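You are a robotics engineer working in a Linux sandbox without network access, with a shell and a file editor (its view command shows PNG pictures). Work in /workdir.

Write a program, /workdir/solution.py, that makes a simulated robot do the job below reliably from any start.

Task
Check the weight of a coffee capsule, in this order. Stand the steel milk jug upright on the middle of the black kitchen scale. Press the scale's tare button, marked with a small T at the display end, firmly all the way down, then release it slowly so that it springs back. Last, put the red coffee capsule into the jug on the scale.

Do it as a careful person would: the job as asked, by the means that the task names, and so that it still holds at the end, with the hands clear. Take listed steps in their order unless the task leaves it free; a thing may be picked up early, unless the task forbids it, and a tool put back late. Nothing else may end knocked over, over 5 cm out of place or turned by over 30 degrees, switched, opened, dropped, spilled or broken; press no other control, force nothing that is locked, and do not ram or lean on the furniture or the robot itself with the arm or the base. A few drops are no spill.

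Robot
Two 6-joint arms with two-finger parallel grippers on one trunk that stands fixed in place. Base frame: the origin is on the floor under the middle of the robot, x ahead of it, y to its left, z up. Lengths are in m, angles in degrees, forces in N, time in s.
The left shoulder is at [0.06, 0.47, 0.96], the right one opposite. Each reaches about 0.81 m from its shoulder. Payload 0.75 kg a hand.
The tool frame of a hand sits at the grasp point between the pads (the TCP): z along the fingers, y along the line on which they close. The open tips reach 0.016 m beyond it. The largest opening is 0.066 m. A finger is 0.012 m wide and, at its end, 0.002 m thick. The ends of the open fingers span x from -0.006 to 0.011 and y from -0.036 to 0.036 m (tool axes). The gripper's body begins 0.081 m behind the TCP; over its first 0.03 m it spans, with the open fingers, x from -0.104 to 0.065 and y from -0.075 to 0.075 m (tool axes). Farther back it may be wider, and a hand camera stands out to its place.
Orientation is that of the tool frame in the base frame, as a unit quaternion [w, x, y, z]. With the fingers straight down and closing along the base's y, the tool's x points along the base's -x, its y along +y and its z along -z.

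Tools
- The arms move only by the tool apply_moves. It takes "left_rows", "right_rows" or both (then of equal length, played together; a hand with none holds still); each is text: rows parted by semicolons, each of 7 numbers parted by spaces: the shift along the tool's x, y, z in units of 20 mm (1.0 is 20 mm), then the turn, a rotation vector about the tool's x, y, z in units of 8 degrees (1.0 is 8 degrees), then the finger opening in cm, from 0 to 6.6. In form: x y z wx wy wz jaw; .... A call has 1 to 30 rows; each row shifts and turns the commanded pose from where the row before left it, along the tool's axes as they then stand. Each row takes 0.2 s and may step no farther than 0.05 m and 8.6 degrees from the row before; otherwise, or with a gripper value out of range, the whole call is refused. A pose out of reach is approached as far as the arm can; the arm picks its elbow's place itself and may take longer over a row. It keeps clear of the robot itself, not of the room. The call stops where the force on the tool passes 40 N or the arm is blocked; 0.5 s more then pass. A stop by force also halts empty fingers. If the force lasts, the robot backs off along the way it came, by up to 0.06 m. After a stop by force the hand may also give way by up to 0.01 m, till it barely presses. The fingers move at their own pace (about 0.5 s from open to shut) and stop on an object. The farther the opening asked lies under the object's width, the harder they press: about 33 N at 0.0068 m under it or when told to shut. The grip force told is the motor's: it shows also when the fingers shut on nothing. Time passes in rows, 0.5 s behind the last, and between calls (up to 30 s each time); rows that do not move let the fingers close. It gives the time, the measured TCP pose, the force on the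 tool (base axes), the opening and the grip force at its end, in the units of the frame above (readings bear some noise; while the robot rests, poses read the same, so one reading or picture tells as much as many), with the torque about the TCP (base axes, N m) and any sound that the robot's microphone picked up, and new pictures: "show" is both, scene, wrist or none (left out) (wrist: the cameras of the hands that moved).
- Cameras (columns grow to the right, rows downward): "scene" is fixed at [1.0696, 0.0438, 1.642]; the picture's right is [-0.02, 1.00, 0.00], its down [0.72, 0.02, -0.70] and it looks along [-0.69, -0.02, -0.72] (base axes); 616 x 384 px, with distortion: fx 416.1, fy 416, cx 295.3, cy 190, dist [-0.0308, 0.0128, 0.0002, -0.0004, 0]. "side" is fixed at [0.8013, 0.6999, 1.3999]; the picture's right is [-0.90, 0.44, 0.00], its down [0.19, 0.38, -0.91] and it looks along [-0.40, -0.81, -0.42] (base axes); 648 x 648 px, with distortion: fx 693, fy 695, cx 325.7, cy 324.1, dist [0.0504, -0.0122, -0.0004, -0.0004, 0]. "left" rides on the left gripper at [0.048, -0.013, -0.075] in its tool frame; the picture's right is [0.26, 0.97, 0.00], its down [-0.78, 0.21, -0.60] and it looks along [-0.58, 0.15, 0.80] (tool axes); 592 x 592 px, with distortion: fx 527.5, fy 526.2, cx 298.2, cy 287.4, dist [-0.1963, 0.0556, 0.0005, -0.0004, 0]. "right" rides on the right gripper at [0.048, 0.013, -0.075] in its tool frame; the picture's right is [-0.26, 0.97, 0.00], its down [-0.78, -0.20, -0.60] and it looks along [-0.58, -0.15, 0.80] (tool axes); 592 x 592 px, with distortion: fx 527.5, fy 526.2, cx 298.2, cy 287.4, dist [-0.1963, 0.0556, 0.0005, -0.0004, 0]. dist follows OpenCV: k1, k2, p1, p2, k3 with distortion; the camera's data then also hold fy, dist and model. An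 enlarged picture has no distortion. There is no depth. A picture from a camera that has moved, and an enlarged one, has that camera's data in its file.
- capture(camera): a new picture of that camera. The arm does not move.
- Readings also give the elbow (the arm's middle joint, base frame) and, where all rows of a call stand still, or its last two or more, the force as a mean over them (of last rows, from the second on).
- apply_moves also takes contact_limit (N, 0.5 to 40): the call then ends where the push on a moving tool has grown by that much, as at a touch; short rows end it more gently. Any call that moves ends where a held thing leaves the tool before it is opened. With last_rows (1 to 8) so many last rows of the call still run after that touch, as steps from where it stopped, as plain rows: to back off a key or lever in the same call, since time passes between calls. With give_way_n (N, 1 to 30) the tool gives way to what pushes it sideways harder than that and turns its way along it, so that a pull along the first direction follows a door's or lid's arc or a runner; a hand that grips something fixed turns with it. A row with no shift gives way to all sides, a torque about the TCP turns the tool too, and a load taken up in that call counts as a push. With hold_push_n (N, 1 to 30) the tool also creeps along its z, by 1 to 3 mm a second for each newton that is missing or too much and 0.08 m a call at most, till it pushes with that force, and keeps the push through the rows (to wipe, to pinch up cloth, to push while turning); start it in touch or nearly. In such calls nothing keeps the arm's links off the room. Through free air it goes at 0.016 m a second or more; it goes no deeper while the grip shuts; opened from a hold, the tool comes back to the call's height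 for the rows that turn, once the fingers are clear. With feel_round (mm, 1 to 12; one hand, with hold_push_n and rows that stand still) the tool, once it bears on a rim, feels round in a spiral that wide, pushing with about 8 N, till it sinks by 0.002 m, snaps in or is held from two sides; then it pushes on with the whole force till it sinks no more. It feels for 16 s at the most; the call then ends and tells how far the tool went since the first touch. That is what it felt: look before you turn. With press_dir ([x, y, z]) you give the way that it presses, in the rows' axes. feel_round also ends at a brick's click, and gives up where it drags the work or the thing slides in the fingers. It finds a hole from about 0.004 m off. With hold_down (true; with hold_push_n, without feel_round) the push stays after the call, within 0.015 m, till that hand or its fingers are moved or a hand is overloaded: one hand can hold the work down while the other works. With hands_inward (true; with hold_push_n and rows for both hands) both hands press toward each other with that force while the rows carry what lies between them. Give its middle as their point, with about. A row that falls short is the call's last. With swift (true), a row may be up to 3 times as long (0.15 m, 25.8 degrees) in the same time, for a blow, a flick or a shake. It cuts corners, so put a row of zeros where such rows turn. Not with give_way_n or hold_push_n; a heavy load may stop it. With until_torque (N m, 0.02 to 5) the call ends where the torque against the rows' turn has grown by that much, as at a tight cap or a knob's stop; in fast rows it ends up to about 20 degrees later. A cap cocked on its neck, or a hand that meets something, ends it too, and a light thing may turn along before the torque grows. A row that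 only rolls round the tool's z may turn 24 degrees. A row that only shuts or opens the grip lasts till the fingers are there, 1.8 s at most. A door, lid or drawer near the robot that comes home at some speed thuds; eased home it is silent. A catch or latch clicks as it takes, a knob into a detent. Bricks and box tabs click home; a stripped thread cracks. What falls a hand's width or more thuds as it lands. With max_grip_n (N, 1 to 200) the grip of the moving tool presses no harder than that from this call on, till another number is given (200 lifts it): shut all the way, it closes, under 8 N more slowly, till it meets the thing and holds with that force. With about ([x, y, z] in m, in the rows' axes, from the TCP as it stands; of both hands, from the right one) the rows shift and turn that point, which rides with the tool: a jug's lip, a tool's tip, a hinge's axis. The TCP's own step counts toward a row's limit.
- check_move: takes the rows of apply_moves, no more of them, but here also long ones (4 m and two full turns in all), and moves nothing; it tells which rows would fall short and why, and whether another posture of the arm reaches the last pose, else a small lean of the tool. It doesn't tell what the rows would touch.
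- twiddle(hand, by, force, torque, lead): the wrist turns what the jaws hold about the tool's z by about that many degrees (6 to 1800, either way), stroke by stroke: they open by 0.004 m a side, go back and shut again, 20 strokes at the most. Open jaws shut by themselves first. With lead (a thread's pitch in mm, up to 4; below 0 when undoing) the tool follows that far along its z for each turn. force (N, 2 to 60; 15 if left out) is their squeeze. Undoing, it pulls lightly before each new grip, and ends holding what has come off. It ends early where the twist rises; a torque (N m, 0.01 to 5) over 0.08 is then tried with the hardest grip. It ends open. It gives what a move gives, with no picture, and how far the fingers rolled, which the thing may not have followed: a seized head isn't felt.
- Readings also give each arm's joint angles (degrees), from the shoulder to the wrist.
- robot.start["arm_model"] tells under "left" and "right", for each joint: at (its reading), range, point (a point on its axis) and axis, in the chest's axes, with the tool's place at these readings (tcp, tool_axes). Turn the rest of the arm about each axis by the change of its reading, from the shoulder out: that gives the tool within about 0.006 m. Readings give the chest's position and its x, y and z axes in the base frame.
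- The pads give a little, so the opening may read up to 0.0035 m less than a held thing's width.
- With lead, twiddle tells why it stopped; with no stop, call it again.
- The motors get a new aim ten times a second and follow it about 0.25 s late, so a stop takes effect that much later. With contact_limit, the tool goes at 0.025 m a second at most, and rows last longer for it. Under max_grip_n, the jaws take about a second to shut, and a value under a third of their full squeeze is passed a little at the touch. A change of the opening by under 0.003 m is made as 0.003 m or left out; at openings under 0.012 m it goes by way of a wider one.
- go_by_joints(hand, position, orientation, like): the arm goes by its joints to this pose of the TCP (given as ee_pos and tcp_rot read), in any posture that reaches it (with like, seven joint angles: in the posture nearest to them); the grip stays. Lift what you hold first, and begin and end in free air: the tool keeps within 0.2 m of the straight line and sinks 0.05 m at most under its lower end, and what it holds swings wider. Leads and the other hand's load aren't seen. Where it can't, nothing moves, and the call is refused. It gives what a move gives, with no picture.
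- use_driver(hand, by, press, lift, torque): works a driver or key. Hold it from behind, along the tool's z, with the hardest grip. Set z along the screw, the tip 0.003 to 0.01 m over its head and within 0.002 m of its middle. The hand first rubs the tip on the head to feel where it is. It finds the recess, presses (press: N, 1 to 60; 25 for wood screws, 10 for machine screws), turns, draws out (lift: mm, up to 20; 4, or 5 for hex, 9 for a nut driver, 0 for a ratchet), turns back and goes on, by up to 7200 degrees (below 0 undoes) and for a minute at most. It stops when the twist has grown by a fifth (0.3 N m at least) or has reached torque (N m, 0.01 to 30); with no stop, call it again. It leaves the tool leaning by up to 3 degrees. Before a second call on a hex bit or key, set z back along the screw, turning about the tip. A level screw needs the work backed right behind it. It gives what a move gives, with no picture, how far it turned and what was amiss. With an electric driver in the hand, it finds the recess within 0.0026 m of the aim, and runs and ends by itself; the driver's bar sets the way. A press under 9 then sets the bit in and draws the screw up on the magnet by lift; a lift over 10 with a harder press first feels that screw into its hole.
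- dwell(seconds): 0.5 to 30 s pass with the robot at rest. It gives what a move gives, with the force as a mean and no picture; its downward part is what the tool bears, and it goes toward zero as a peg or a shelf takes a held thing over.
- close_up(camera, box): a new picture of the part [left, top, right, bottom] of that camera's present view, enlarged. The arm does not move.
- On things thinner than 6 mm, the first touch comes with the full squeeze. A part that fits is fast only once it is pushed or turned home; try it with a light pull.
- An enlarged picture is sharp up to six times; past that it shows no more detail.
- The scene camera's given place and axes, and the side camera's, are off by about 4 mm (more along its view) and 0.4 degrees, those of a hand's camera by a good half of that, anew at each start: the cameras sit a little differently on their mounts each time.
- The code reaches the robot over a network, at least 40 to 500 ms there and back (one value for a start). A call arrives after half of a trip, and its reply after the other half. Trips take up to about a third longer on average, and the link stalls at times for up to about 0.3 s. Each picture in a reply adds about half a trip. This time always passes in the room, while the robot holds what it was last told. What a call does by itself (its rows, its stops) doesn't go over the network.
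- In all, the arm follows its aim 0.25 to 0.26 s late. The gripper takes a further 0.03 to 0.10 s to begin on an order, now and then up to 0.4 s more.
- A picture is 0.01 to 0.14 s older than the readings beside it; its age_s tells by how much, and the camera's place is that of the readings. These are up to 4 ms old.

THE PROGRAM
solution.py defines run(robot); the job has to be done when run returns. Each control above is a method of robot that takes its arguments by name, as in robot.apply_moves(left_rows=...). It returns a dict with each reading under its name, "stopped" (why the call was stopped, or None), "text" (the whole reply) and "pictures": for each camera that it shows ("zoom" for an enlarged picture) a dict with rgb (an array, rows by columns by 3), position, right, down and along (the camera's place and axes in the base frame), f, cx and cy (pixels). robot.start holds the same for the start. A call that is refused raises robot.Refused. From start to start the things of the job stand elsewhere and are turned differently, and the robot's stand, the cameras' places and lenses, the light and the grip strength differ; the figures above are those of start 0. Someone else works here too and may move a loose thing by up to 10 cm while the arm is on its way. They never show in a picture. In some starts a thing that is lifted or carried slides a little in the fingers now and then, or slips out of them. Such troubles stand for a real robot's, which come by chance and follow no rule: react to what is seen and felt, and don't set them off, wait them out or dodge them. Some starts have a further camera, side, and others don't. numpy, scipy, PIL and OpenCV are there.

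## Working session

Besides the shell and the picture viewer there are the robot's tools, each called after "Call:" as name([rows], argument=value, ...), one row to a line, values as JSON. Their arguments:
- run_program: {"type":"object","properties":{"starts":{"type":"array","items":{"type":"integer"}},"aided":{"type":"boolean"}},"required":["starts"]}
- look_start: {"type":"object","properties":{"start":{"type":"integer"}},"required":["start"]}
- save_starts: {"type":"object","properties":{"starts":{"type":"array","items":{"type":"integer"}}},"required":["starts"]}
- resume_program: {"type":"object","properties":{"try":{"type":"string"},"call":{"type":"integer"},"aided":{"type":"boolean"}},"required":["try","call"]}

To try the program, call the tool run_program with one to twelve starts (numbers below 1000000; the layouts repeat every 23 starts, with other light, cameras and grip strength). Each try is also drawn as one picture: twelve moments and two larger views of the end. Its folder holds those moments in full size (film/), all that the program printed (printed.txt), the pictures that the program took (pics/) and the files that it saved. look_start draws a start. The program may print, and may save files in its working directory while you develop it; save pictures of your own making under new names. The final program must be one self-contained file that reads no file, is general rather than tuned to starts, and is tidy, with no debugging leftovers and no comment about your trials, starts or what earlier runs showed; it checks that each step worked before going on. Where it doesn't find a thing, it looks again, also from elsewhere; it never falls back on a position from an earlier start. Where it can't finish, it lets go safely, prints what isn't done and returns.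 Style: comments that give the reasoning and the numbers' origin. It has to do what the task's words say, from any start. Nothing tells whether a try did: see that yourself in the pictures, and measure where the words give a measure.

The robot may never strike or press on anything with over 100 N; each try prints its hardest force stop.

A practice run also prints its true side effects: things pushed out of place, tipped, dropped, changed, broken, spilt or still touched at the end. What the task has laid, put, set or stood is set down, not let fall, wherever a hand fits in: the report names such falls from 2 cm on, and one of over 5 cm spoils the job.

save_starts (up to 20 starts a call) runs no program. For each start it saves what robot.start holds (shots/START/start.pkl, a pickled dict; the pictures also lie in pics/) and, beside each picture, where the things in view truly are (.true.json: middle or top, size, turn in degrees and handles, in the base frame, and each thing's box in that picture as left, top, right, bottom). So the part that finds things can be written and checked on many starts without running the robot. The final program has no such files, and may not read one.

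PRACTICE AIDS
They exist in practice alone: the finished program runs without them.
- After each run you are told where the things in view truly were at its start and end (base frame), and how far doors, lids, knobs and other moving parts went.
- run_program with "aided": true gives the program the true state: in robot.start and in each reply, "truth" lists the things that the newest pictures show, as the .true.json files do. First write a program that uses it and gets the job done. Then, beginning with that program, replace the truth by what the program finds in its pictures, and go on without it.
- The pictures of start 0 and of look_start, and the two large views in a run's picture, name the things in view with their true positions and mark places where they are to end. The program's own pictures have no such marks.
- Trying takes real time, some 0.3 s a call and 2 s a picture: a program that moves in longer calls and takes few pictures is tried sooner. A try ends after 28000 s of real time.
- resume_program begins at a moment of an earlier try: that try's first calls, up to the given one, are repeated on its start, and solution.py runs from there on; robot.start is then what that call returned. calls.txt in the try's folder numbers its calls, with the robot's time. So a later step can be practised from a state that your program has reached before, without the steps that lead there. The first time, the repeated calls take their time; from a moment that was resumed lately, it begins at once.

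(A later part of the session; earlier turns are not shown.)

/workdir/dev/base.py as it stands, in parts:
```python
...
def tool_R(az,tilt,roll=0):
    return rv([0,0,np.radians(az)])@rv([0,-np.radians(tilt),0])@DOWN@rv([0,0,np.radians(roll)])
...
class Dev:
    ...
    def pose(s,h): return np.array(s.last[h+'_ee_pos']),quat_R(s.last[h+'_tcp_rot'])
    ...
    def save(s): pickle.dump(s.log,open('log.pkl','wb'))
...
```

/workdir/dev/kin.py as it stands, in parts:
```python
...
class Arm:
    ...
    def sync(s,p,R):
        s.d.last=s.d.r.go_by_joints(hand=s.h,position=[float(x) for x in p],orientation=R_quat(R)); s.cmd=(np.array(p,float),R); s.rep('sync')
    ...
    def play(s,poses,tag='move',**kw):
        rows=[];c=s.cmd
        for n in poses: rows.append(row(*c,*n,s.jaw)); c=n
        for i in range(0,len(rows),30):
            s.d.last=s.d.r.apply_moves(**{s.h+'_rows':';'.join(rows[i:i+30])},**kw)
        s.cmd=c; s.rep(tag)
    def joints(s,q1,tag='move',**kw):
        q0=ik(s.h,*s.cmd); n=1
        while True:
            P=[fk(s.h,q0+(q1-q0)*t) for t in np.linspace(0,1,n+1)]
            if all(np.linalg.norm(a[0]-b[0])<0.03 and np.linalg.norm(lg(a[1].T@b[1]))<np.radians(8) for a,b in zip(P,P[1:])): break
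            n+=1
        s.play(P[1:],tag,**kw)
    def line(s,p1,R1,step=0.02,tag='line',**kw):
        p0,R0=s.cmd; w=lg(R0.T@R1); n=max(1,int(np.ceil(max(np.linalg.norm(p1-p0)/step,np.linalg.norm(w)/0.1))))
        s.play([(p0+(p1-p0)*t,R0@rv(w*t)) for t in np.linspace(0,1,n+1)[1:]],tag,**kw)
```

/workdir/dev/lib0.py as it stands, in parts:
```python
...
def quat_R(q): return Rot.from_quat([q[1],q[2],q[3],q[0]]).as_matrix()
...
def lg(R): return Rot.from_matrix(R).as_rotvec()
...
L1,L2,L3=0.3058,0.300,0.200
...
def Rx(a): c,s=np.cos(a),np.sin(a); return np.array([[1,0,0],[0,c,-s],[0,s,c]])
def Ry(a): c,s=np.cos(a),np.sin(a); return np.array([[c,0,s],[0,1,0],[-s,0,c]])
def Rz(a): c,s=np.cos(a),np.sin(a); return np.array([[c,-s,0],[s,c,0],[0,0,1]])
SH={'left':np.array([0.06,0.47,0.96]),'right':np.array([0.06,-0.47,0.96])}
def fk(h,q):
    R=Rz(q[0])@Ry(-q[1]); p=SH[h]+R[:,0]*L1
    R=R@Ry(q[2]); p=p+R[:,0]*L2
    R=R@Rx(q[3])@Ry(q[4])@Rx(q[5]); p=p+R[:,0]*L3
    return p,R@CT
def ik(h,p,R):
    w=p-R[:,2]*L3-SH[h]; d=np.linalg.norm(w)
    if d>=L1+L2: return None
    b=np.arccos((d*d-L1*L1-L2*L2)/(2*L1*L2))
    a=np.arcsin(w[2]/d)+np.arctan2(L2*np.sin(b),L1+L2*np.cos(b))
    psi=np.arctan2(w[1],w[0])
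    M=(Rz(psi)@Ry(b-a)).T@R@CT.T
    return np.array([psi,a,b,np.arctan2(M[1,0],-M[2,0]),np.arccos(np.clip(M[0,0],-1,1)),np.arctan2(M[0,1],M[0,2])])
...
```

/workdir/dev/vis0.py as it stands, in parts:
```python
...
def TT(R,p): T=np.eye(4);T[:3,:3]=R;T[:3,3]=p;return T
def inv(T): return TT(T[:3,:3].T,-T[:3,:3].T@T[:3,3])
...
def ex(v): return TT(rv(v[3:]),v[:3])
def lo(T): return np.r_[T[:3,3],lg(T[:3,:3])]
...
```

View /workdir/dev/m0.png

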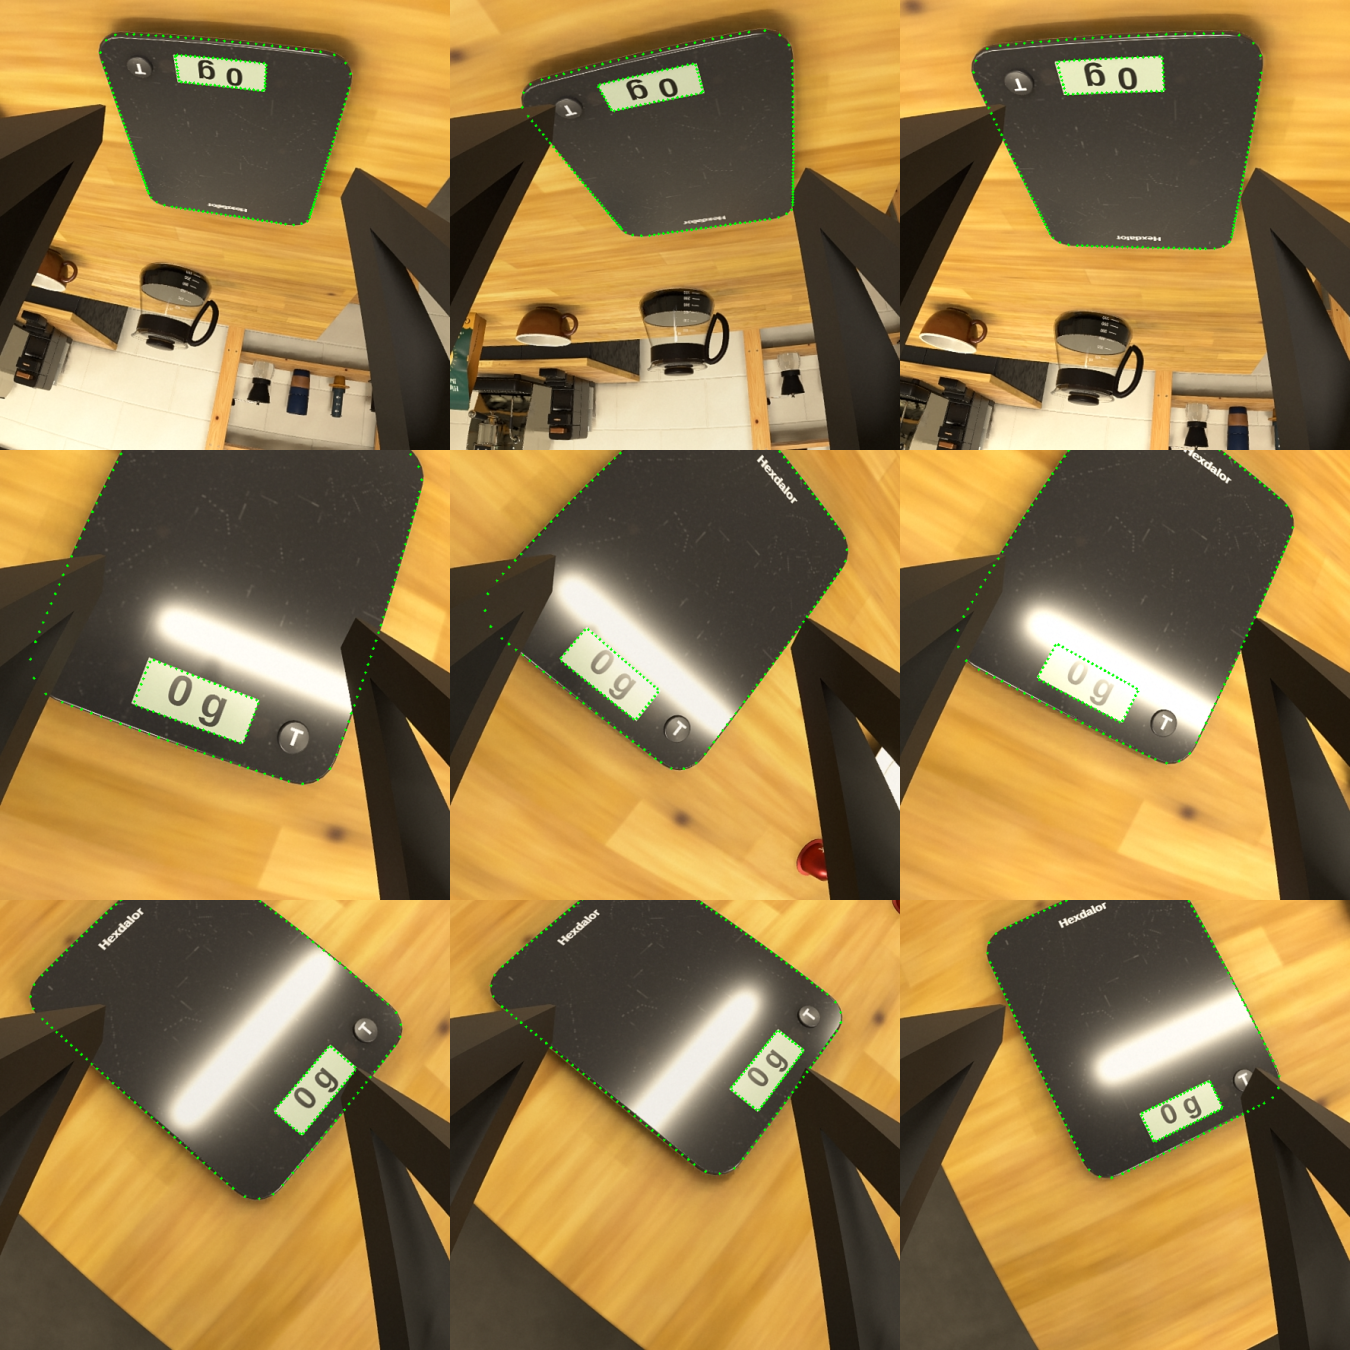

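```bash
cd /workdir/dev; cat > err2.py <<'E'
from vis0 import *
ALL=pickle.load(open('err.pkl','rb'))
def axes(h,q):
    R=Rz(q[0]);A=[np.array([0,0,1.]),-R[:,1]];O=[SH[h],SH[h]];R=R@Ry(-q[1]);p=SH[h]+R[:,0]*L1
    A.append(R[:,1]);O.append(p);R=R@Ry(q[2]);p=p+R[:,0]*L2;A.append(R[:,0]);O.append(p);R=R@Rx(q[3]);A.append(R[:,1]);O.append(p);R=R@Ry(q[4]);A.append(R[:,0]);O.append(p)
    return np.array(A),np.array(O)
for f,D in ALL.items():
    prev=[D[0][0]]+[d[0] for d in D[:-1]]
    keep=[i for i,d in enumerate(D) if d[5]>.7 and i>0]
    def res(x,mode,raw=False):
        out=[]
        for i in keep:
            q,Th,Tc,true,H,_,S,cmd=D[i]; dq=x[:6].copy()
            if 'b' in mode: dq+=x[12:18]*np.sign(q-prev[i])
            A,O=axes('left',q); com=Th[:3,3]-Th[:3,2]*.11-Th[:3,0]*0.015
            g=np.cross(com-O,[0,0,-1]); g=(g*A).sum(1)
            if 'g' in mode: dq+=x[18:24]*g*5
            if 's' in mode: dq+=x[24:30]*np.tanh(g/.004)
            p,R=fk('left',q+dq); p0,R0=fk('left',q); Tt=TT(R,p)@inv(TT(R0,p0))@Th
            if 't' in mode: Tt=Tt@ex(x[30:36])
            cam=Tt@inv(Th)@Tc@ex(x[6:12]); e=lo(inv(inv(true)@S)@inv(cam)@S)
            if raw:
                E=inv(cam@inv(Tc)@Th)@(true@inv(Tc)@Th); out.append(np.r_[Th[:3,:3]@E[:3,3]*1000,np.degrees(Th[:3,:3]@lg(E[:3,:3]))])
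            else:
                C=np.linalg.inv(H+np.eye(6))+np.diag([.0007**2]*3+[.003**2]*3); out.append(np.linalg.solve(np.linalg.cholesky(C),e))
        if raw: return np.array(out)
        return np.r_[np.concatenate(out),x[:6]/.05,x[6:9]/.003,x[9:12]/.004,x[12:30]/.03,x[30:33]/.005,x[33:]/.04]
    print(f,len(keep),'raw',res(np.zeros(36),'',True).std(0),res(np.zeros(36),'',True).mean(0))
    for mode in ['','b','g','bg','bs','bgs','bgst']:
        s=least_squares(res,np.zeros(36),args=(mode,),loss='soft_l1',max_nfev=12)
        x=s.x;print(' ',mode,round(s.cost),'res',res(x,mode,True).std(0),'off',np.degrees(x[:6]),'cam',x[6:9]*1000,np.degrees(x[9:12]))
        if mode in('bg','bgst'): print('     b',np.degrees(x[12:18]),'g',np.degrees(x[18:24]),'s',np.degrees(x[24:30]),'t',x[30:33]*1000,np.degrees(x[33:]))
E
time python3 err2.py
```

```text
../runs/005_start0/log.pkl 25 raw [1.73 2.72 2.27 0.71 0.53 0.26] [-1.74  2.07  2.09  1.31 -1.2  -2.09]
   103 res [1.23 2.24 1.93 0.74 0.35 0.24] off [-0.39  0.14  0.02  1.04  0.    1.  ] cam [-0.76 -0.36 -2.89] [-0.04 -0.46  0.86]
  b 81 res [1.08 2.36 1.97 0.78 0.29 0.19] off [-0.42  0.3   0.18  1.18 -0.05  2.2 ] cam [-1.05 -0.73 -2.36] [-0.02  0.03 -0.05]
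  g 86 res [1.01 2.43 1.99 0.8  0.28 0.21] off [-0.39  0.31  0.09  1.12 -0.07  1.59] cam [-0.06 -0.8  -2.4 ] [-0.02 -0.42  0.52]
  bg 81 res [1.06 2.36 1.98 0.77 0.29 0.18] off [-0.41  0.33  0.07  1.15 -0.01  1.69] cam [-0.55 -0.97 -2.05] [-0.03 -0.3   0.41]
     b [-0.   -0.03 -0.05 -0.02 -0.02 -0.1 ] g [-0.   -0.01  0.08  0.31 -0.12  0.  ] s [0. 0. 0. 0. 0. 0.] t [0. 0. 0.] [0. 0. 0.]
  bs 82 res [1.06 2.37 1.99 0.77 0.29 0.18] off [-0.41  0.19  0.12  1.16 -0.03  1.75] cam [-0.6  -0.95 -2.09] [-0.03 -0.26  0.35]
  bgs 81 res [1.06 2.37 1.98 0.77 0.29 0.18] off [-0.41  0.25  0.05  1.16 -0.01  1.68] cam [-0.54 -1.   -1.96] [-0.02 -0.3   0.41]
  bgst 93 res [1.1  2.35 1.99 0.76 0.29 0.23] off [-0.26  0.04  0.05  0.9  -0.04  0.81] cam [-0.11 -0.37 -0.95] [-0.01 -0.4   0.64]
     b [ 0.02 -0.01 -0.02 -0.    0.02  0.01] g [-0.   -0.12  0.1   0.04 -0.01 -0.  ] s [ 0.   -0.04  0.05  0.04 -0.04 -0.06] t [ 0.9  -0.38 -0.6 ] [-0.06  0.01  0.81]
../runs/005_start10/log.pkl 25 raw [3.28 4.31 3.96 1.37 0.6  0.48] [-0.39  5.25  0.04  1.8   0.07 -1.79]
   134 res [1.62 3.73 3.63 1.34 0.47 0.17] off [-0.12 -0.21 -0.49  1.29  1.54  1.76] cam [-1.7  -2.09 -3.43] [0.01 0.14 0.13]
  b 135 res [1.59 3.89 3.38 1.33 0.51 0.17] off [-0.06  0.08 -0.04  1.17  1.2   1.02] cam [-1.12 -2.7  -3.07] [-0.06 -0.3   0.78]
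  g 134 res [1.66 3.89 3.37 1.33 0.48 0.18] off [-0.09 -0.26 -0.12  1.23  1.3   1.05] cam [-1.25 -2.73 -2.77] [-0.04 -0.26  0.74]
  bg 126 res [1.62 3.82 3.42 1.32 0.49 0.17] off [-0.11 -0.26 -0.2   1.27  1.4   1.1 ] cam [-1.22 -2.18 -3.64] [-0.04 -0.25  0.67]
     b [-0.05 -0.09 -0.03 -0.03 -0.04 -0.04] g [ 0.   -0.04 -0.1  -0.4   0.    0.  ] s [0. 0. 0. 0. 0. 0.] t [0. 0. 0.] [0. 0. 0.]
  bs 126 res [1.61 3.75 3.43 1.33 0.49 0.16] off [-0.13 -0.13 -0.23  1.3   0.74  1.09] cam [-1.23 -1.92 -3.77] [ 0.   -0.26  0.66]
  bgs 127 res [1.62 3.83 3.4  1.34 0.49 0.17] off [-0.1  -0.13 -0.12  1.25  0.69  0.99] cam [-1.16 -2.23 -3.61] [-0.03 -0.31  0.77]
  bgst 133 res [1.58 3.83 3.39 1.33 0.51 0.19] off [ 0.   -0.05 -0.02  1.09  0.58  0.66] cam [-0.45 -1.05 -1.64] [-0.03 -0.26  0.53]
     b [-0.06 -0.08 -0.03 -0.06 -0.01 -0.04] g [ 0.   -0.04 -0.01 -0.06 -0.    0.  ] s [-0.    0.05 -0.02 -0.09  0.57  0.06] t [ 2.05 -1.22 -0.87] [-0.12 -0.01  0.66]
../runs/005_start3/log.pkl 26 raw [1.71 2.68 2.86 0.87 0.4  0.17] [-3.48  2.29  2.09  0.74 -1.63 -1.8 ]
   96 res [0.99 2.56 2.26 0.89 0.3  0.14] off [-0.52  0.58  0.63  1.29 -0.39  1.59] cam [ 0.12  1.94 -1.89] [0.18 0.19 0.15]
  b 94 res [0.99 2.52 2.24 0.88 0.31 0.14] off [-0.53  0.56  0.52  1.3  -0.26  1.03] cam [ 0.53  1.84 -1.61] [ 0.16 -0.12  0.6 ]
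  g 94 res [0.99 2.54 2.28 0.88 0.3  0.13] off [-0.52  0.79  0.37  1.28 -0.28  1.14] cam [ 0.42  1.87 -1.72] [ 0.18 -0.06  0.52]
  bg 90 res [0.92 2.6  2.34 0.88 0.3  0.15] off [-0.49  1.6   0.09  1.23 -0.26  1.65] cam [0.02 0.82 0.16] [0.16 0.23 0.13]
     b [ 0.06  0.01 -0.    0.07  0.   -0.  ] g [-0.    0.29  0.41  1.08 -0.18 -0.26] s [0. 0. 0. 0. 0. 0.] t [0. 0. 0.] [0. 0. 0.]
  bs 92 res [0.93 2.6  2.28 0.88 0.29 0.15] off [-0.5   0.59  0.56  1.24 -0.27  1.63] cam [ 0.16  1.23 -0.7 ] [0.14 0.2  0.15]
  bgs 90 res [0.9  2.61 2.37 0.88 0.29 0.15] off [-0.49  1.14  0.12  1.22 -0.19  1.65] cam [0.05 0.69 0.12] [0.13 0.22 0.14]
  bgst 88 res [0.95 2.59 2.33 0.87 0.3  0.15] off [-0.49  1.15  0.15  1.22 -0.21  0.99] cam [0.12 0.25 0.02] [ 0.01 -0.    0.  ]
     b [ 0.05  0.   -0.01  0.05  0.   -0.  ] g [ 0.    0.27  0.35  0.97 -0.23  0.17] s [-0.   -0.41  0.05 -0.   -0.07 -0.08] t [-0.28  0.25 -0.3 ] [-0.24  0.23  0.62]
../runs/005_start5/log.pkl 25 raw [1.67 5.24 3.26 1.61 0.57 0.52] [-3.17 -1.46  3.82  1.67 -2.96 -3.03]
   153 res [1.81 4.42 2.93 1.54 0.51 0.24] off [-0.89  0.65  0.72  1.77 -1.47  2.8 ] cam [ 1.05  1.13 -2.97] [ 0.09 -0.01 -0.01]
  b 146 res [1.71 4.29 2.92 1.54 0.52 0.27] off [-0.9   0.84  0.84  1.78 -1.42  3.11] cam [ 0.52  0.65 -1.76] [ 0.07  0.22 -0.27]
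  g 141 res [1.78 4.42 2.78 1.55 0.54 0.23] off [-0.91  1.66  0.74  1.78 -1.32  2.34] cam [ 1.2   0.86 -2.35] [ 0.08 -0.23  0.35]
  bg 241 res [2.2  4.48 3.06 1.61 0.67 0.41] off [-1.01  0.41  0.29  2.02 -1.37  1.87] cam [ 4.99  1.15 -4.46] [-0.05 -1.28  1.05]
     b [ 0.08 -0.03 -0.05  0.1   0.04  0.24] g [-0.    0.01  0.19  0.38 -0.41  0.02] s [0. 0. 0. 0. 0. 0.] t [0. 0. 0.] [0. 0. 0.]
  bs 158 res [1.67 4.4  2.88 1.52 0.5  0.26] off [-0.92  0.48  0.45  1.79 -0.72  1.64] cam [ 0.65  0.67 -0.92] [ 0.13 -0.41  0.78]
  bgs 251 res [1.53 4.67 2.94 1.57 0.53 0.32] off [-0.67  0.1   0.01  1.28 -0.33  1.2 ] cam [ 0.36  0.08 -0.41] [-0.03 -0.48  1.08]
  bgst 172 res [1.94 4.28 2.98 1.54 0.55 0.36] off [-1.02  0.54  0.37  2.06 -0.8   0.98] cam [ 0.89  0.27 -1.11] [ 0.05 -0.48  0.44]
     b [ 0.07 -0.06 -0.07  0.14  0.02  0.1 ] g [ 0.    0.12  0.17  0.38 -0.41  0.01] s [ 0.   -0.53  0.37  0.03 -0.79  0.33] t [ 1.02  1.17 -1.8 ] [0.19 0.05 0.98]
real	1m42.167s
user	1m42.114s
sys	0m0.172s
```

```bash
cd /workdir/dev; cat > err3.py <<'E'
from vis0 import *
ALL=pickle.load(open('err.pkl','rb'))
def axes(h,q):
    R=Rz(q[0]);A=[np.array([0,0,1.]),-R[:,1]];O=[SH[h],SH[h]];R=R@Ry(-q[1]);p=SH[h]+R[:,0]*L1
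    A.append(R[:,1]);O.append(p);R=R@Ry(q[2]);p=p+R[:,0]*L2;A.append(R[:,0]);O.append(p);R=R@Rx(q[3]);A.append(R[:,1]);O.append(p);R=R@Ry(q[4]);A.append(R[:,0]);O.append(p)
    return np.array(A),np.array(O)
for f,D in list(ALL.items())[1::2]:
    print(f)
    out=[]
    for i,(q,Th,Tc,true,H,fr,S,cmd) in enumerate(D):
        if i==0 or fr<.7: continue
        tool=true@ex(np.array([0,0,.003,0,0,0]))@inv(Tc)@Th; qt=ik('left',tool[:3,3],tool[:3,:3]); qc=ik('left',*cmd)
        A,O=axes('left',q); com=Th[:3,3]-Th[:3,2]*.11-Th[:3,0]*0.015; g=(np.cross(com-O,[0,0,-1])*A).sum(1)
        out.append((g[3],np.degrees(qt-q),np.degrees(q-D[i-1][0])[3],np.degrees(q)[[3,4,5]],np.degrees(q-qc)[3]))
    for o in sorted(out,key=lambda o:o[0]): print('g4 %.3f'%o[0],o[1],'dq4 %.0f'%o[2],o[3].round(),'%.2f'%o[4])
E
python3 err3.py
```

```text
../runs/005_start10/log.pkl
g4 -0.039 [-2.74 -2.   -1.18  5.63  3.47  0.24] dq4 39 [ 36.  68. 115.] -0.85
g4 -0.021 [-0.6  -0.82 -1.63  1.67  2.61  1.76] dq4 0 [  8.  91. -38.] -0.10
g4 -0.020 [-0.13  0.24  0.68  1.33  0.62  1.97] dq4 10 [ 13.  63. -17.] -0.44
g4 -0.015 [-0.5  -0.07 -0.28  1.5   1.71  1.48] dq4 5 [  8.  71. -17.] -0.07
g4 -0.014 [-0.63 -3.39 -6.55  1.84  5.17  1.72] dq4 19 [  3. 108. -45.] -0.35
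g4 -0.010 [-0.18 -1.45 -3.13  1.24  3.28  1.94] dq4 5 [  2. 110. -27.] -0.17
g4 -0.009 [ 0.8  -2.04 -4.27  0.13  3.56  2.38] dq4 9 [   3.   88. -160.] -0.14
g4 -0.008 [ 2.28  0.05  1.78 -4.58 -2.29  6.51] dq4 -20 [ 16.  28. 152.] -0.50
g4 -0.006 [ 1.56 -0.14  0.78 -2.55 -0.67  4.81] dq4 3 [ 11.  33. 159.] -0.37
g4 -0.004 [ 0.6   0.04 -0.12  0.61  0.89  2.33] dq4 16 [  5.  82. 167.] -0.13
g4 -0.004 [ 0.64 -0.63 -1.29  0.47  1.81  2.47] dq4 3 [  8.  81. 141.] -0.02
g4 -0.001 [ 1.05 -0.33 -0.44 -0.07  1.17  2.76] dq4 4 [  7.  84. 136.] -0.19
g4 0.002 [-1.22 -1.77 -3.43  2.88  3.02  1.3 ] dq4 -18 [ -11.   92. -105.] 0.26
g4 0.002 [ 0.68 -0.27 -0.41  0.36  1.14  2.68] dq4 9 [  3.  82. 152.] -0.34
g4 0.006 [-0.41 -2.14 -4.01  2.11  3.97  1.26] dq4 12 [  -7.   66. -164.] -0.04
g4 0.007 [ 0.28 -0.8  -1.32  0.75  1.99  2.42] dq4 -2 [  -8.   48. -165.] 0.11
g4 0.010 [ 0.31 -1.4  -2.48  0.95  2.74  2.32] dq4 -14 [ -3.  74. 158.] 0.30
g4 0.011 [ 2.18  0.22  2.12 -3.62 -1.06  5.98] dq4 -22 [ -6.  44. 167.] 1.11
g4 0.012 [ 0.76  0.61  1.41 -0.04  0.05  2.6 ] dq4 -8 [-3. 86. 31.] 0.27
g4 0.018 [ 0.14 -0.72 -0.94  0.8   1.67  2.45] dq4 -8 [ -19.   45. -154.] -0.22
g4 0.026 [ 0.96  0.95  2.54 -0.38 -0.7   3.04] dq4 -24 [-11.  81.  38.] 0.24
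g4 0.035 [ 0.9   0.34  2.14 -0.74 -0.58  3.36] dq4 -25 [-17.  72.  54.] 0.44
g4 0.040 [ 1.6   0.26  2.23 -1.95  0.36  4.96] dq4 -30 [-38.  70. -91.] 0.70
g4 0.044 [-0.02 -0.81 -0.97  0.88  1.86  2.21] dq4 -53 [ -51.   50. -105.] 0.69
g4 0.052 [ 0.61 -0.83 -0.23 -0.28  1.85  3.15] dq4 -12 [-50.  65. -84.] 0.90
../runs/005_start5/log.pkl
g4 -0.038 [-2.54 -0.92 -1.07  3.78  0.57  1.94] dq4 37 [ 34.  70. 119.] -1.00
g4 -0.026 [-3.22  0.23  1.88  7.17 -1.43 -1.06] dq4 36 [ 29.  55. 120.] -0.67
g4 -0.020 [-1.07  1.06  1.46  1.97 -1.63  2.55] dq4 1 [  8.  97. -35.] -0.29
g4 -0.019 [ 0.39  4.98  8.79  0.16 -7.89  0.77] dq4 11 [ 19.  73. 141.] -0.49
g4 -0.018 [-1.35  0.82  0.86  2.39 -1.48  1.9 ] dq4 28 [ 12.  63. -14.] -0.59
g4 -0.013 [-1.29  0.75  0.64  2.27 -1.29  2.11] dq4 10 [  7.  73. -14.] -0.57
g4 -0.009 [-0.24  1.89  3.14  0.4  -3.91  3.42] dq4 -24 [   5.   46. -170.] 0.05
g4 -0.008 [ 2.31  1.69  5.   -8.36 -8.   10.06] dq4 -19 [ 16.  29. 153.] 0.27
g4 -0.006 [-1.61  0.5   0.47  3.65 -1.19  1.02] dq4 12 [ 10.  34. 159.] -0.02
g4 -0.004 [-1.66  0.84  1.23  3.08 -1.54  1.76] dq4 8 [  -4.   65. -140.] -0.23
g4 -0.004 [-1.03  0.62  0.3   1.99 -0.85  2.3 ] dq4 42 [  -6.   29. -140.] -0.79
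g4 -0.004 [-0.64  1.15  1.58  1.52 -1.94  2.98] dq4 13 [ 2. 95. -0.] -0.46
g4 -0.001 [-0.45  4.82  8.78  0.89 -6.32  2.17] dq4 12 [  7.  94. 138.] -0.24
g4 0.006 [-0.68  2.65  4.86  0.67 -5.29  3.85] dq4 -1 [  -7.   51. -166.] 0.36
g4 0.006 [ 0.2   3.28  6.21  0.25 -5.64  3.62] dq4 -4 [-1. 93. 17.] 0.49
g4 0.009 [-1.12  1.61  2.54  2.05 -2.41  2.72] dq4 37 [ -12.   73. -140.] -0.17
g4 0.009 [-0.84  2.74  5.08  1.49 -4.26  3.25] dq4 -13 [ -2.  85. 157.] 0.54
g4 0.010 [-1.41  0.23 -0.61  2.83 -0.31  2.32] dq4 -21 [ -5.  45. 165.] 1.10
g4 0.012 [-0.47  2.33  4.26  1.17 -4.09  2.87] dq4 -8 [-3. 94. 31.] 0.02
g4 0.014 [-0.69  2.13  3.97  1.09 -3.78  3.07] dq4 -26 [ -7.  72. 167.] 0.47
g4 0.021 [-0.98  1.59  2.65  1.67 -2.77  3.13] dq4 -17 [ -20.   65. -138.] 0.62
g4 0.025 [-0.22  0.75  0.85  1.12 -1.44  3.39] dq4 -23 [-11.  85.  36.] 0.32
g4 0.035 [-0.06  0.66  0.86  0.87 -1.46  3.68] dq4 -24 [-16.  75.  51.] 0.15
g4 0.039 [ 0.66  2.71  5.99 -1.58 -4.21  6.96] dq4 -30 [-37.  71. -95.] 0.21
g4 0.043 [-0.84  1.29  1.85  1.09 -2.08  3.79] dq4 -53 [ -48.   49. -110.] 1.13
g4 0.050 [-0.32  0.8   1.12  1.05 -1.1   3.79] dq4 -11 [-48.  63. -88.] 0.91
```

```bash
cd /workdir/dev; cat > err4.py <<'E'
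from vis0 import *
ALL=pickle.load(open('err.pkl','rb'))
def axes(h,q):
    R=Rz(q[0]);A=[np.array([0,0,1.]),-R[:,1]];O=[SH[h],SH[h]];R=R@Ry(-q[1]);p=SH[h]+R[:,0]*L1
    A.append(R[:,1]);O.append(p);R=R@Ry(q[2]);p=p+R[:,0]*L2;A.append(R[:,0]);O.append(p);R=R@Rx(q[3]);A.append(R[:,1]);O.append(p);R=R@Ry(q[4]);A.append(R[:,0]);O.append(p)
    return np.array(A),np.array(O)
def Ad(T):
    R,p=T[:3,:3],T[:3,3];K=np.cross(np.eye(3),p);A=np.zeros((6,6));A[:3,:3]=A[3:,3:]=R;A[:3,3:]=K@R;return A
for f,D in list(ALL.items()):
    print(f)
    rows=[]
    for i,(q,Th,Tc,true,H,fr,S,cmd) in enumerate(D):
        if i==0 or fr<.7: continue
        A,O=axes('left',q); J=np.r_[np.cross(O,A).T,A.T]   # world twists
        B=Ad(inv(S)); e=lo(inv(S)@true@inv(Tc)@S)
        M=np.c_[B@J,B@Ad(Tc),B@Ad(TT(np.eye(3),Th[:3,3]))]
        C=np.linalg.inv(H+np.eye(6))+np.diag([.0004**2]*3+[.0015**2]*3)
        com=Th[:3,3]-Th[:3,2]*.11-Th[:3,0]*0.015; g=(np.cross(com-O,[0,0,-1])*A).sum(1)
        rows.append((e,M,C,g,q,q-D[i-1][0],q-ik('left',*cmd)))
    def nll(s,ret=False):
        P0=np.diag(1/np.r_[[.03]*6,[.003]*3,[.004]*3,[.002]*3,[1e-5]*3]**2);A=P0.copy();b=np.zeros(18);c=0
        for e,M,C,*_ in rows:
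            Cc=C+(M[:,:6]*np.exp(2*s))@M[:,:6].T;W=np.linalg.inv(Cc);A+=M.T@W@M;b+=M.T@W@e;c+=e@W@e+np.linalg.slogdet(Cc)[1]
        x=np.linalg.solve(A,b)
        if ret: return x
        return c-b@x+np.linalg.slogdet(A)[1]
    from scipy.optimize import minimize
    s=minimize(nll,np.full(6,-5.5),method='L-BFGS-B').x;x=nll(s,True)
    print('per-view sd',np.degrees(np.exp(s)),'off',np.degrees(x[:6]),'cam',x[6:9]*1000,np.degrees(x[9:12]),'base',x[12:15]*1000)
    if f.endswith('start5/log.pkl') or f.endswith('start10/log.pkl'):
      out=[]
      for e,M,C,g,q,dq,lag in rows:
        Cc=C+(M[:,:6]*np.exp(2*s))@M[:,:6].T; d=np.exp(2*s)*(M[:,:6].T@np.linalg.solve(Cc,e-M@x)); out.append((g[3],np.degrees(d[3]),np.degrees(dq[3]),np.degrees(q[3]),np.degrees(q[5]),np.degrees(d[4]),g[4],np.degrees(dq[4])))
      print(np.array(sorted(out))*[100,1,1,1,1,1,100,1])
E
python3 err4.py
```

```text
../runs/005_start0/log.pkl
per-view sd [0.14 0.09 0.   0.23 0.06 0.1 ] off [-0.29  0.38  0.01  0.86  0.04  2.22] cam [-0.63 -0.26 -3.82] [0.03 0.05 0.09] base [ 0.2   0.5  -3.71]
../runs/005_start10/log.pkl
per-view sd [0.25 0.06 0.26 0.48 0.36 0.2 ] off [-0.04  0.49  0.26  0.93  1.58  1.9 ] cam [-1.04  1.11 -9.82] [0.05 0.12 0.15] base [ 6.31 -2.16 -7.87]
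[[  -3.93    1.01   38.76   35.94  114.69    0.37    2.05   -6.07]
 [  -2.12    0.45    0.36    7.95  -37.71    0.4     2.58   19.23]
 [  -2.03    0.27   10.08   12.67  -16.65   -0.21    4.57  -45.1 ]
 [  -1.49    0.23    5.35    7.59  -16.69    0.23    4.16  -38.79]
 [  -1.36    0.4    19.21    2.59  -44.77    0.32    1.54   35.72]
 [  -0.95    0.1     5.1     2.24  -27.49    0.31    1.89   24.2 ]
 [  -0.86   -0.16    9.34    2.5  -160.29    0.34    1.79   21.74]
 [  -0.78   -0.32  -19.95   15.99  152.17   -0.98    5.37  -40.17]
 [  -0.58   -0.35    2.6    10.83  158.77   -0.71    4.96  -48.31]
 [  -0.44    0.16   16.27    4.95  167.1     0.16    2.04    0.62]
 [  -0.36   -0.17    3.28    8.23  140.77    0.21    1.44   -1.15]
 [  -0.11   -0.36    4.29    7.24  136.43    0.02    2.22    2.27]
 [   0.23    1.    -17.88  -10.64 -105.2     0.11    1.47    7.78]
 [   0.24    0.      9.11    2.96  151.64    0.09    1.8    37.82]
 [   0.64    0.17   12.27   -6.83 -164.33    0.23    2.44   20.68]
 [   0.7     0.07   -2.22   -8.23 -164.73   -0.02    4.06   18.92]
 [   0.99    0.09  -13.65   -2.82  158.49    0.17    1.68   41.47]
 [   1.12   -0.18  -22.14   -6.15  166.63   -0.33    4.92   16.05]
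 [   1.21   -0.56   -8.37   -2.85   31.14   -0.12    2.62   25.82]
 [   1.77    0.13   -8.47  -19.11 -154.36   -0.16    3.89  -46.53]
 [   2.61   -0.59  -24.    -11.32   37.99    0.02    2.97   18.29]
 [   3.53   -0.79  -24.57  -16.62   53.76   -0.15    2.96  -18.16]
 [   4.03   -0.27  -29.74  -37.97  -91.1    -0.13    2.72   21.94]
 [   4.44    0.06  -53.29  -50.79 -105.26   -0.13    1.46  -37.82]
 [   5.18   -0.34  -12.02  -50.    -84.14    0.02    1.66   -5.57]]
../runs/005_start3/log.pkl
per-view sd [0.   0.04 0.   0.03 0.   0.11] off [-0.53  0.47  0.02  1.23 -0.1   1.51] cam [ 0.27  2.58 -3.82] [0.14 0.17 0.16] base [-0.52  0.9  -5.09]
../runs/005_start5/log.pkl
per-view sd [0.   0.04 0.   0.   0.06 0.13] off [-0.75 -0.2  -0.9   1.64 -1.08  2.79] cam [ 1.17  1.02 -3.01] [0.05 0.01 0.07] base [-6.29  2.   -3.42]
[[  -3.82    0.     36.61   34.27  119.09    0.      2.31  -14.9 ]
 [  -2.6     0.     35.76   28.68  120.44   -0.06    2.91  -17.2 ]
 [  -1.98    0.      1.07    7.62  -35.37    0.04    2.67   24.62]
 [  -1.95    0.     11.4    18.63  141.01   -0.02    2.61  -20.58]
 [  -1.84    0.     27.78   11.65  -14.      0.02    4.65  -11.31]
 [  -1.29    0.      9.6     6.55  -13.85    0.01    4.22  -20.88]
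 [  -0.87    0.    -23.95    4.73 -170.27   -0.03    4.59   -8.73]
 [  -0.81    0.    -18.55   15.72  152.51   -0.05    5.34  -40.81]
 [  -0.58   -0.     11.78   10.38  159.37   -0.02    4.98  -59.34]
 [  -0.43    0.      8.25   -3.52 -139.89    0.03    3.28   -7.7 ]
 [  -0.38   -0.     41.79   -6.02 -140.12    0.08    6.13  -19.76]
 [  -0.36   -0.     13.18    2.29   -0.18    0.01    2.85   10.66]
 [  -0.1    -0.     12.22    7.23  137.56   -0.05    2.44   48.92]
 [   0.64   -0.     -1.14   -7.16 -166.43   -0.03    4.08   21.94]
 [   0.64   -0.     -3.69   -1.4    16.98   -0.06    2.79   -1.78]
 [   0.86    0.     36.61  -11.77 -139.57    0.05    3.04    9.72]
 [   0.92   -0.    -12.71   -2.33  157.44   -0.03    1.64   50.8 ]
 [   1.03    0.    -20.71   -4.99  164.96   -0.02    4.95   15.66]
 [   1.22   -0.     -7.68   -3.05   30.58   -0.01    2.6    32.49]
 [   1.44   -0.    -25.7    -7.07  166.84    0.03    2.27   -0.85]
 [   2.07    0.    -16.95  -20.47 -138.07    0.      2.95   -0.78]
 [   2.51   -0.    -22.54  -10.89   35.66    0.05    3.07   21.31]
 [   3.47   -0.    -23.75  -16.13   51.41    0.07    3.09  -22.68]
 [   3.93    0.    -29.76  -36.92  -94.56   -0.04    2.89   19.84]
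 [   4.28    0.    -52.54  -47.81 -110.05    0.02    2.3     2.78]
 [   4.99   -0.    -11.46  -48.37  -88.22    0.02    2.05   -7.89]]
```

```bash
cd /workdir/dev; cat >> err4.py <<'E'
E
python3 - <<'E'
s=open('err4.py').read()
i=s.index("    if f.endswith('start5")
s=s[:i]+"""    print(np.array([(e-M@x)*([1000]*3+[57.3]*3) for e,M,C,*_ in rows]).std(0))
    if f.endswith('start5/log.pkl'):
      for e,M,C,g,q,dq,lag in rows[:12]: print(e*([1000]*3+[57.3]*3),(e-M@x)*([1000]*3+[57.3]*3),np.sqrt(np.diag(C))*([1000]*3+[57.3]*3))
"""
open('err4.py','w').write(s)
E
python3 err4.py
```

```text
../runs/005_start0/log.pkl
per-view sd [0.14 0.09 0.   0.23 0.06 0.1 ] off [-0.29  0.38  0.01  0.86  0.04  2.22] cam [-0.63 -0.26 -3.82] [0.03 0.05 0.09] base [ 0.2   0.5  -3.71]
[0.45 0.75 1.64 0.77 0.3  0.22]
../runs/005_start10/log.pkl
per-view sd [0.25 0.06 0.26 0.48 0.36 0.2 ] off [-0.04  0.49  0.26  0.93  1.58  1.9 ] cam [-1.04  1.11 -9.82] [0.05 0.12 0.15] base [ 6.31 -2.16 -7.87]
[0.78 1.42 2.11 1.32 0.49 0.19]
../runs/005_start3/log.pkl
per-view sd [0.   0.04 0.   0.03 0.   0.11] off [-0.53  0.47  0.02  1.23 -0.1   1.51] cam [ 0.27  2.58 -3.82] [0.14 0.17 0.16] base [-0.52  0.9  -5.09]
[0.47 0.55 1.53 0.9  0.29 0.11]
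../runs/005_start5/log.pkl
per-view sd [0.   0.04 0.   0.   0.06 0.13] off [-0.75 -0.2  -0.9   1.64 -1.08  2.79] cam [ 1.17  1.02 -3.01] [0.05 0.01 0.07] base [-6.29  2.   -3.42]
[0.49 0.43 1.5  1.52 0.52 0.21]
[ 2.69 -1.22  4.42  0.52 -2.73 -2.91] [ 0.09 -0.46 -0.78 -0.61 -0.16  0.25] [0.42 0.42 0.52 0.23 0.13 0.11]
[ 2.61 -7.34 12.58  1.77 -2.64 -3.38] [-0.63 -0.17  0.94  0.46 -0.03  0.12] [0.45 0.41 0.44 0.14 0.11 0.11]
[ 4.39 -5.92 10.45  1.37 -2.13 -3.23] [-0.1   0.09  1.31  0.55  0.17 -0.04] [0.42 0.41 0.43 0.18 0.11 0.1 ]
[ 0.46  2.4   4.12  1.32 -2.53 -3.09] [-0.58  0.65  0.28 -0.5   0.44  0.01] [0.45 0.51 0.56 0.16 0.14 0.13]
[ 1.   -9.46 12.85  1.82 -2.72 -3.56] [-0.9  -0.32  0.22  0.36 -0.13  0.09] [0.46 0.41 0.44 0.14 0.11 0.11]
[ 2.21  1.4   5.91  1.16 -2.39 -3.07] [-0.5   0.6   0.82 -0.32  0.46  0.  ] [0.43 0.45 0.54 0.18 0.14 0.11]
[ 3.65 -3.32  8.42  1.03 -2.18 -3.31] [ 0.08  0.01  0.87  0.04  0.25 -0.12] [0.42 0.41 0.45 0.2  0.12 0.11]
[ 3.36 -1.84  4.11 -0.44 -2.88 -3.18] [ 0.52 -0.25 -1.91 -1.53 -0.36 -0.  ] [0.41 0.41 0.47 0.23 0.12 0.11]
[ 1.32 -4.74  9.69  3.17 -2.95 -3.4 ] [ 0.43 -0.7   0.13  0.82  0.04 -0.01] [0.41 0.4  0.5  0.32 0.22 0.1 ]
[ 3.9   0.88  3.67  1.53 -2.85 -3.45] [ 0.31  0.14 -0.41  0.   -0.07 -0.45] [0.44 0.41 0.48 0.28 0.17 0.14]
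[ 2.99 -6.28 11.66  4.22 -2.05 -3.5 ] [ 0.42 -0.67  0.71  2.27 -0.11 -0.01] [0.41 0.4  0.44 0.3  0.16 0.1 ]
[ 1.13 -5.9   4.41 -2.46 -2.82 -3.47] [ 0.56 -1.02 -6.23 -4.9   0.17 -0.09] [0.41 0.44 0.79 0.52 0.24 0.12]
```

```bash
cd /workdir/dev; cat > fric2.py <<'E'
from lib0 import *
import glob
np.set_printoptions(linewidth=200,suppress=True,precision=2)
D=[]
for k,f in enumerate(sorted(glob.glob('../runs/005_*/log.pkl'))):
    L=pickle.load(open(f,'rb')); prev={}
    for e in L[1:]:
        tag,r,h,cmd=e
        p,R=np.array(r[h+'_ee_pos']),quat_R(r[h+'_tcp_rot'])
        qm=ik(h,p,R); qc=ik(h,*cmd)
        if h in prev: D.append((k,h,qc,qm,prev[h],p,R,cmd))
        prev[h]=qm
for j in range(6):
    X=[];Y=[];K=[]
    for k,h,qc,qm,pm,p,R,cmd in D:
        if abs(qm[j]-pm[j])<0.02: continue
        s=np.sign(qm[j]-pm[j]); c1=np.cos(qm[1]);c2=np.cos(qm[1]-qm[2]);c3=R[:2,2]@[np.cos(qm[0]),np.sin(qm[0])]
        X.append([1,s,c1,c2,c3,s*c1,s*c2,s*c3]);Y.append(np.degrees(qm-qc)[j]);K.append(k*2+(h=='right'))
    X=np.array(X);Y=np.array(Y);K=np.array(K)
    for cols in ([0,1],[0,1,2,3,4],list(range(8))):
        c=np.linalg.lstsq(X[:,cols],Y,rcond=None)[0];r=Y-X[:,cols]@c;print(j,c,'sd %.2f'%r.std())
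    print('   per arm mean',np.array([r[K==k].mean() for k in range(8)]),'fr',np.array([(r*X[:,1])[K==k].mean() for k in range(8)]))
E
python3 fric2.py
```

```text
0 [-0.   -0.22] sd 0.14
0 [-0.19 -0.22  0.01  0.14  0.11] sd 0.14
0 [-0.14 -0.2   0.    0.1   0.1   0.03 -0.06  0.05] sd 0.14
   per arm mean [-0.03 -0.03  0.02 -0.05  0.05  0.03 -0.04  0.04] fr [-0.02  0.03  0.06  0.04  0.   -0.03 -0.03 -0.06]
1 [-1.15 -1.08] sd 0.34
1 [ 0.57 -1.19 -1.11 -1.17 -0.25] sd 0.28
1 [-3.3  -2.39 -0.95  2.57 -0.16 -0.77  1.6  -0.09] sd 0.26
   per arm mean [ 0.06 -0.11 -0.11  0.04  0.05  0.11 -0.   -0.07] fr [ 0.02  0.16 -0.06 -0.14  0.04 -0.01 -0.04  0.13]
2 [ 0.5  -0.63] sd 0.46
2 [-1.06 -0.61  0.29  1.43  0.08] sd 0.46
2 [-2.26  0.61  0.48  2.52  0.09 -0.34 -1.07 -0.01] sd 0.46
   per arm mean [ 0.   -0.08 -0.13  0.04  0.15  0.15  0.01 -0.16] fr [ 0.01  0.31 -0.01 -0.15  0.08 -0.17 -0.09  0.07]
3 [ 0.01 -0.35] sd 0.31
3 [ 0.17 -0.35  0.06 -0.19  0.01] sd 0.31
3 [-1.17  2.5   0.01  1.2  -0.04  0.11 -2.91 -0.04] sd 0.30
   per arm mean [ 0.04  0.09 -0.03  0.08 -0.03  0.02 -0.01 -0.1 ] fr [-0.01  0.16  0.06  0.09 -0.05  0.08 -0.06 -0.1 ]
4 [ 0.01 -0.36] sd 0.32
4 [ 0.82 -0.34 -0.27 -0.79  0.22] sd 0.31
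4 [ 0.29  0.96 -0.3  -0.27  0.26 -0.07 -1.27 -0.03] sd 0.31
   per arm mean [ 0.04 -0.    0.1  -0.03 -0.12 -0.15  0.03  0.02] fr [ 0.02  0.13  0.01 -0.12  0.01  0.04 -0.05 -0.04]
5 [ 0.01 -0.35] sd 0.27
5 [-0.39 -0.35  0.06  0.32  0.15] sd 0.27
5 [-0.31  0.32  0.09  0.22  0.15  0.06 -0.78  0.16] sd 0.27
   per arm mean [-0.03 -0.17  0.02 -0.25  0.07  0.03 -0.01  0.12] fr [-0.01  0.09  0.08  0.1  -0.04 -0.15 -0.   -0.16]
```

```bash
cd /workdir; cat dev/base.py dev/kin.py > solution.py; cat >> solution.py <<'E'
import sys
def run(robot):
    sys.stdout=open('out.txt','w'); np.set_printoptions(linewidth=200,suppress=True,precision=2)
    d=Dev(robot); S=robot.start
    rng=np.random.default_rng(1)
    A=Arm(d,'left'); B=Arm(d,'right'); A.rep=lambda tag:None
    B.sync([0.3,-0.47,1.16],tool_R(0,0)); A.sync([0.35,0.35,1.16],tool_R(0,10))
    p0=np.array([0.6,0.15,1.06]);R0=tool_R(-15,42,180)
    A.joints(ik('left',p0+[0,0,0.05],R0)); A.line(p0,R0)
    def meas(): return ik('left',*d.pose('left'))
    print('steps down')
    for i in range(10):
        A.line(A.cmd[0]-[0,0,0.0015],R0); print((d.pose('left')[0]-A.cmd[0])*1000,np.degrees(meas()-ik('left',*A.cmd)))
    print('still')
    for i in range(4):
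        A.line(A.cmd[0],R0); print((d.pose('left')[0]-A.cmd[0])*1000,np.degrees(meas()-ik('left',*A.cmd)))
    print('4 rows down')
    for i in range(6):
        A.line(A.cmd[0]-[0,0,0.004],R0,step=0.001); print((d.pose('left')[0]-A.cmd[0])*1000,np.degrees(meas()-ik('left',*A.cmd)))
    FR=np.radians([.22,1.12,.62,.35,.35,.35]); SAG=np.radians([0,1.2,-.5,0,0,0])
    for mode in ('comp','comp','dither'):
      print(mode)
      for k in range(8):
        pt=p0+rng.uniform(-.015,.015,3); qd=ik('left',pt,R0); errs=[]
        for it in range(3):
            qm=meas(); qc=ik('left',*A.cmd); dl=qd-qm
            if mode=='comp':
                new=qd+SAG+FR*np.sign(dl)
                new=np.where(abs(dl)<np.radians(.08),qd+np.clip(qc-qm,SAG-.6*FR,SAG+.6*FR),new)
                A.joints(new)
            else:
                c=qd+SAG if it==0 else qc+dl
                A.play([fk('left',c+FR*a) for a in (2,2,-1.6,-1.6,1.35,1.35,-1.15,-1.15,1,1,-.8,-.8,0)])
            errs.append((d.pose('left')[0]-pt)*1000)
        print(*errs)
    d.save(); sys.stdout.close(); sys.stdout=sys.__stdout__
E
```

```text
(no output)
```

Call:
run_program(starts=[3])

```text
start 3: the program ran to its end; ended at 155 s after 96 calls; force stops 0; side effects: none; picture: runs/006_start3/film.png
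truly, at the start (base frame, m): milk pitcher middle [0.365, -0.148, 0.945], turned -30.0 degrees; kitchen scale pan top [0.551, 0.08, 0.918], turned -90.0 degrees; kitchen scale tare button middle [0.447, 0.025, 0.919], slid to -0.0 (shut 0.0, open 0.002); coffee capsule middle [0.541, -0.098, 0.913], turned -130.0 degrees; kitchen scale middle [0.533, 0.08, 0.909], turned -90.0 degrees; saucer middle [0.543, -0.22, 0.91], turned -90.0 degrees
truly, at the end (base frame, m): milk pitcher middle [0.365, -0.148, 0.945], turned -30.0 degrees; kitchen scale pan top [0.551, 0.08, 0.918], turned -90.0 degrees; kitchen scale tare button middle [0.447, 0.025, 0.919], slid to -0.0 (shut 0.0, open 0.002); coffee capsule middle [0.541, -0.098, 0.913], turned -130.0 degrees; kitchen scale middle [0.533, 0.08, 0.909], turned -90.0 degrees; server lid middle [0.933, -0.017, 1.017], turned -86.0 degrees; coffee server middle [0.932, -0.006, 0.96], turned -86.0 degrees; saucer middle [0.543, -0.22, 0.91], turned -90.0 degrees; teaspoon middle [0.62, -0.38, 0.907], turned -6.0 degrees
truly, parts that move: kitchen scale tare button slides from 0 (shut) to 2 (open) mm: -0 at the start, -0 to -0 on the way, -0 at the end
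```

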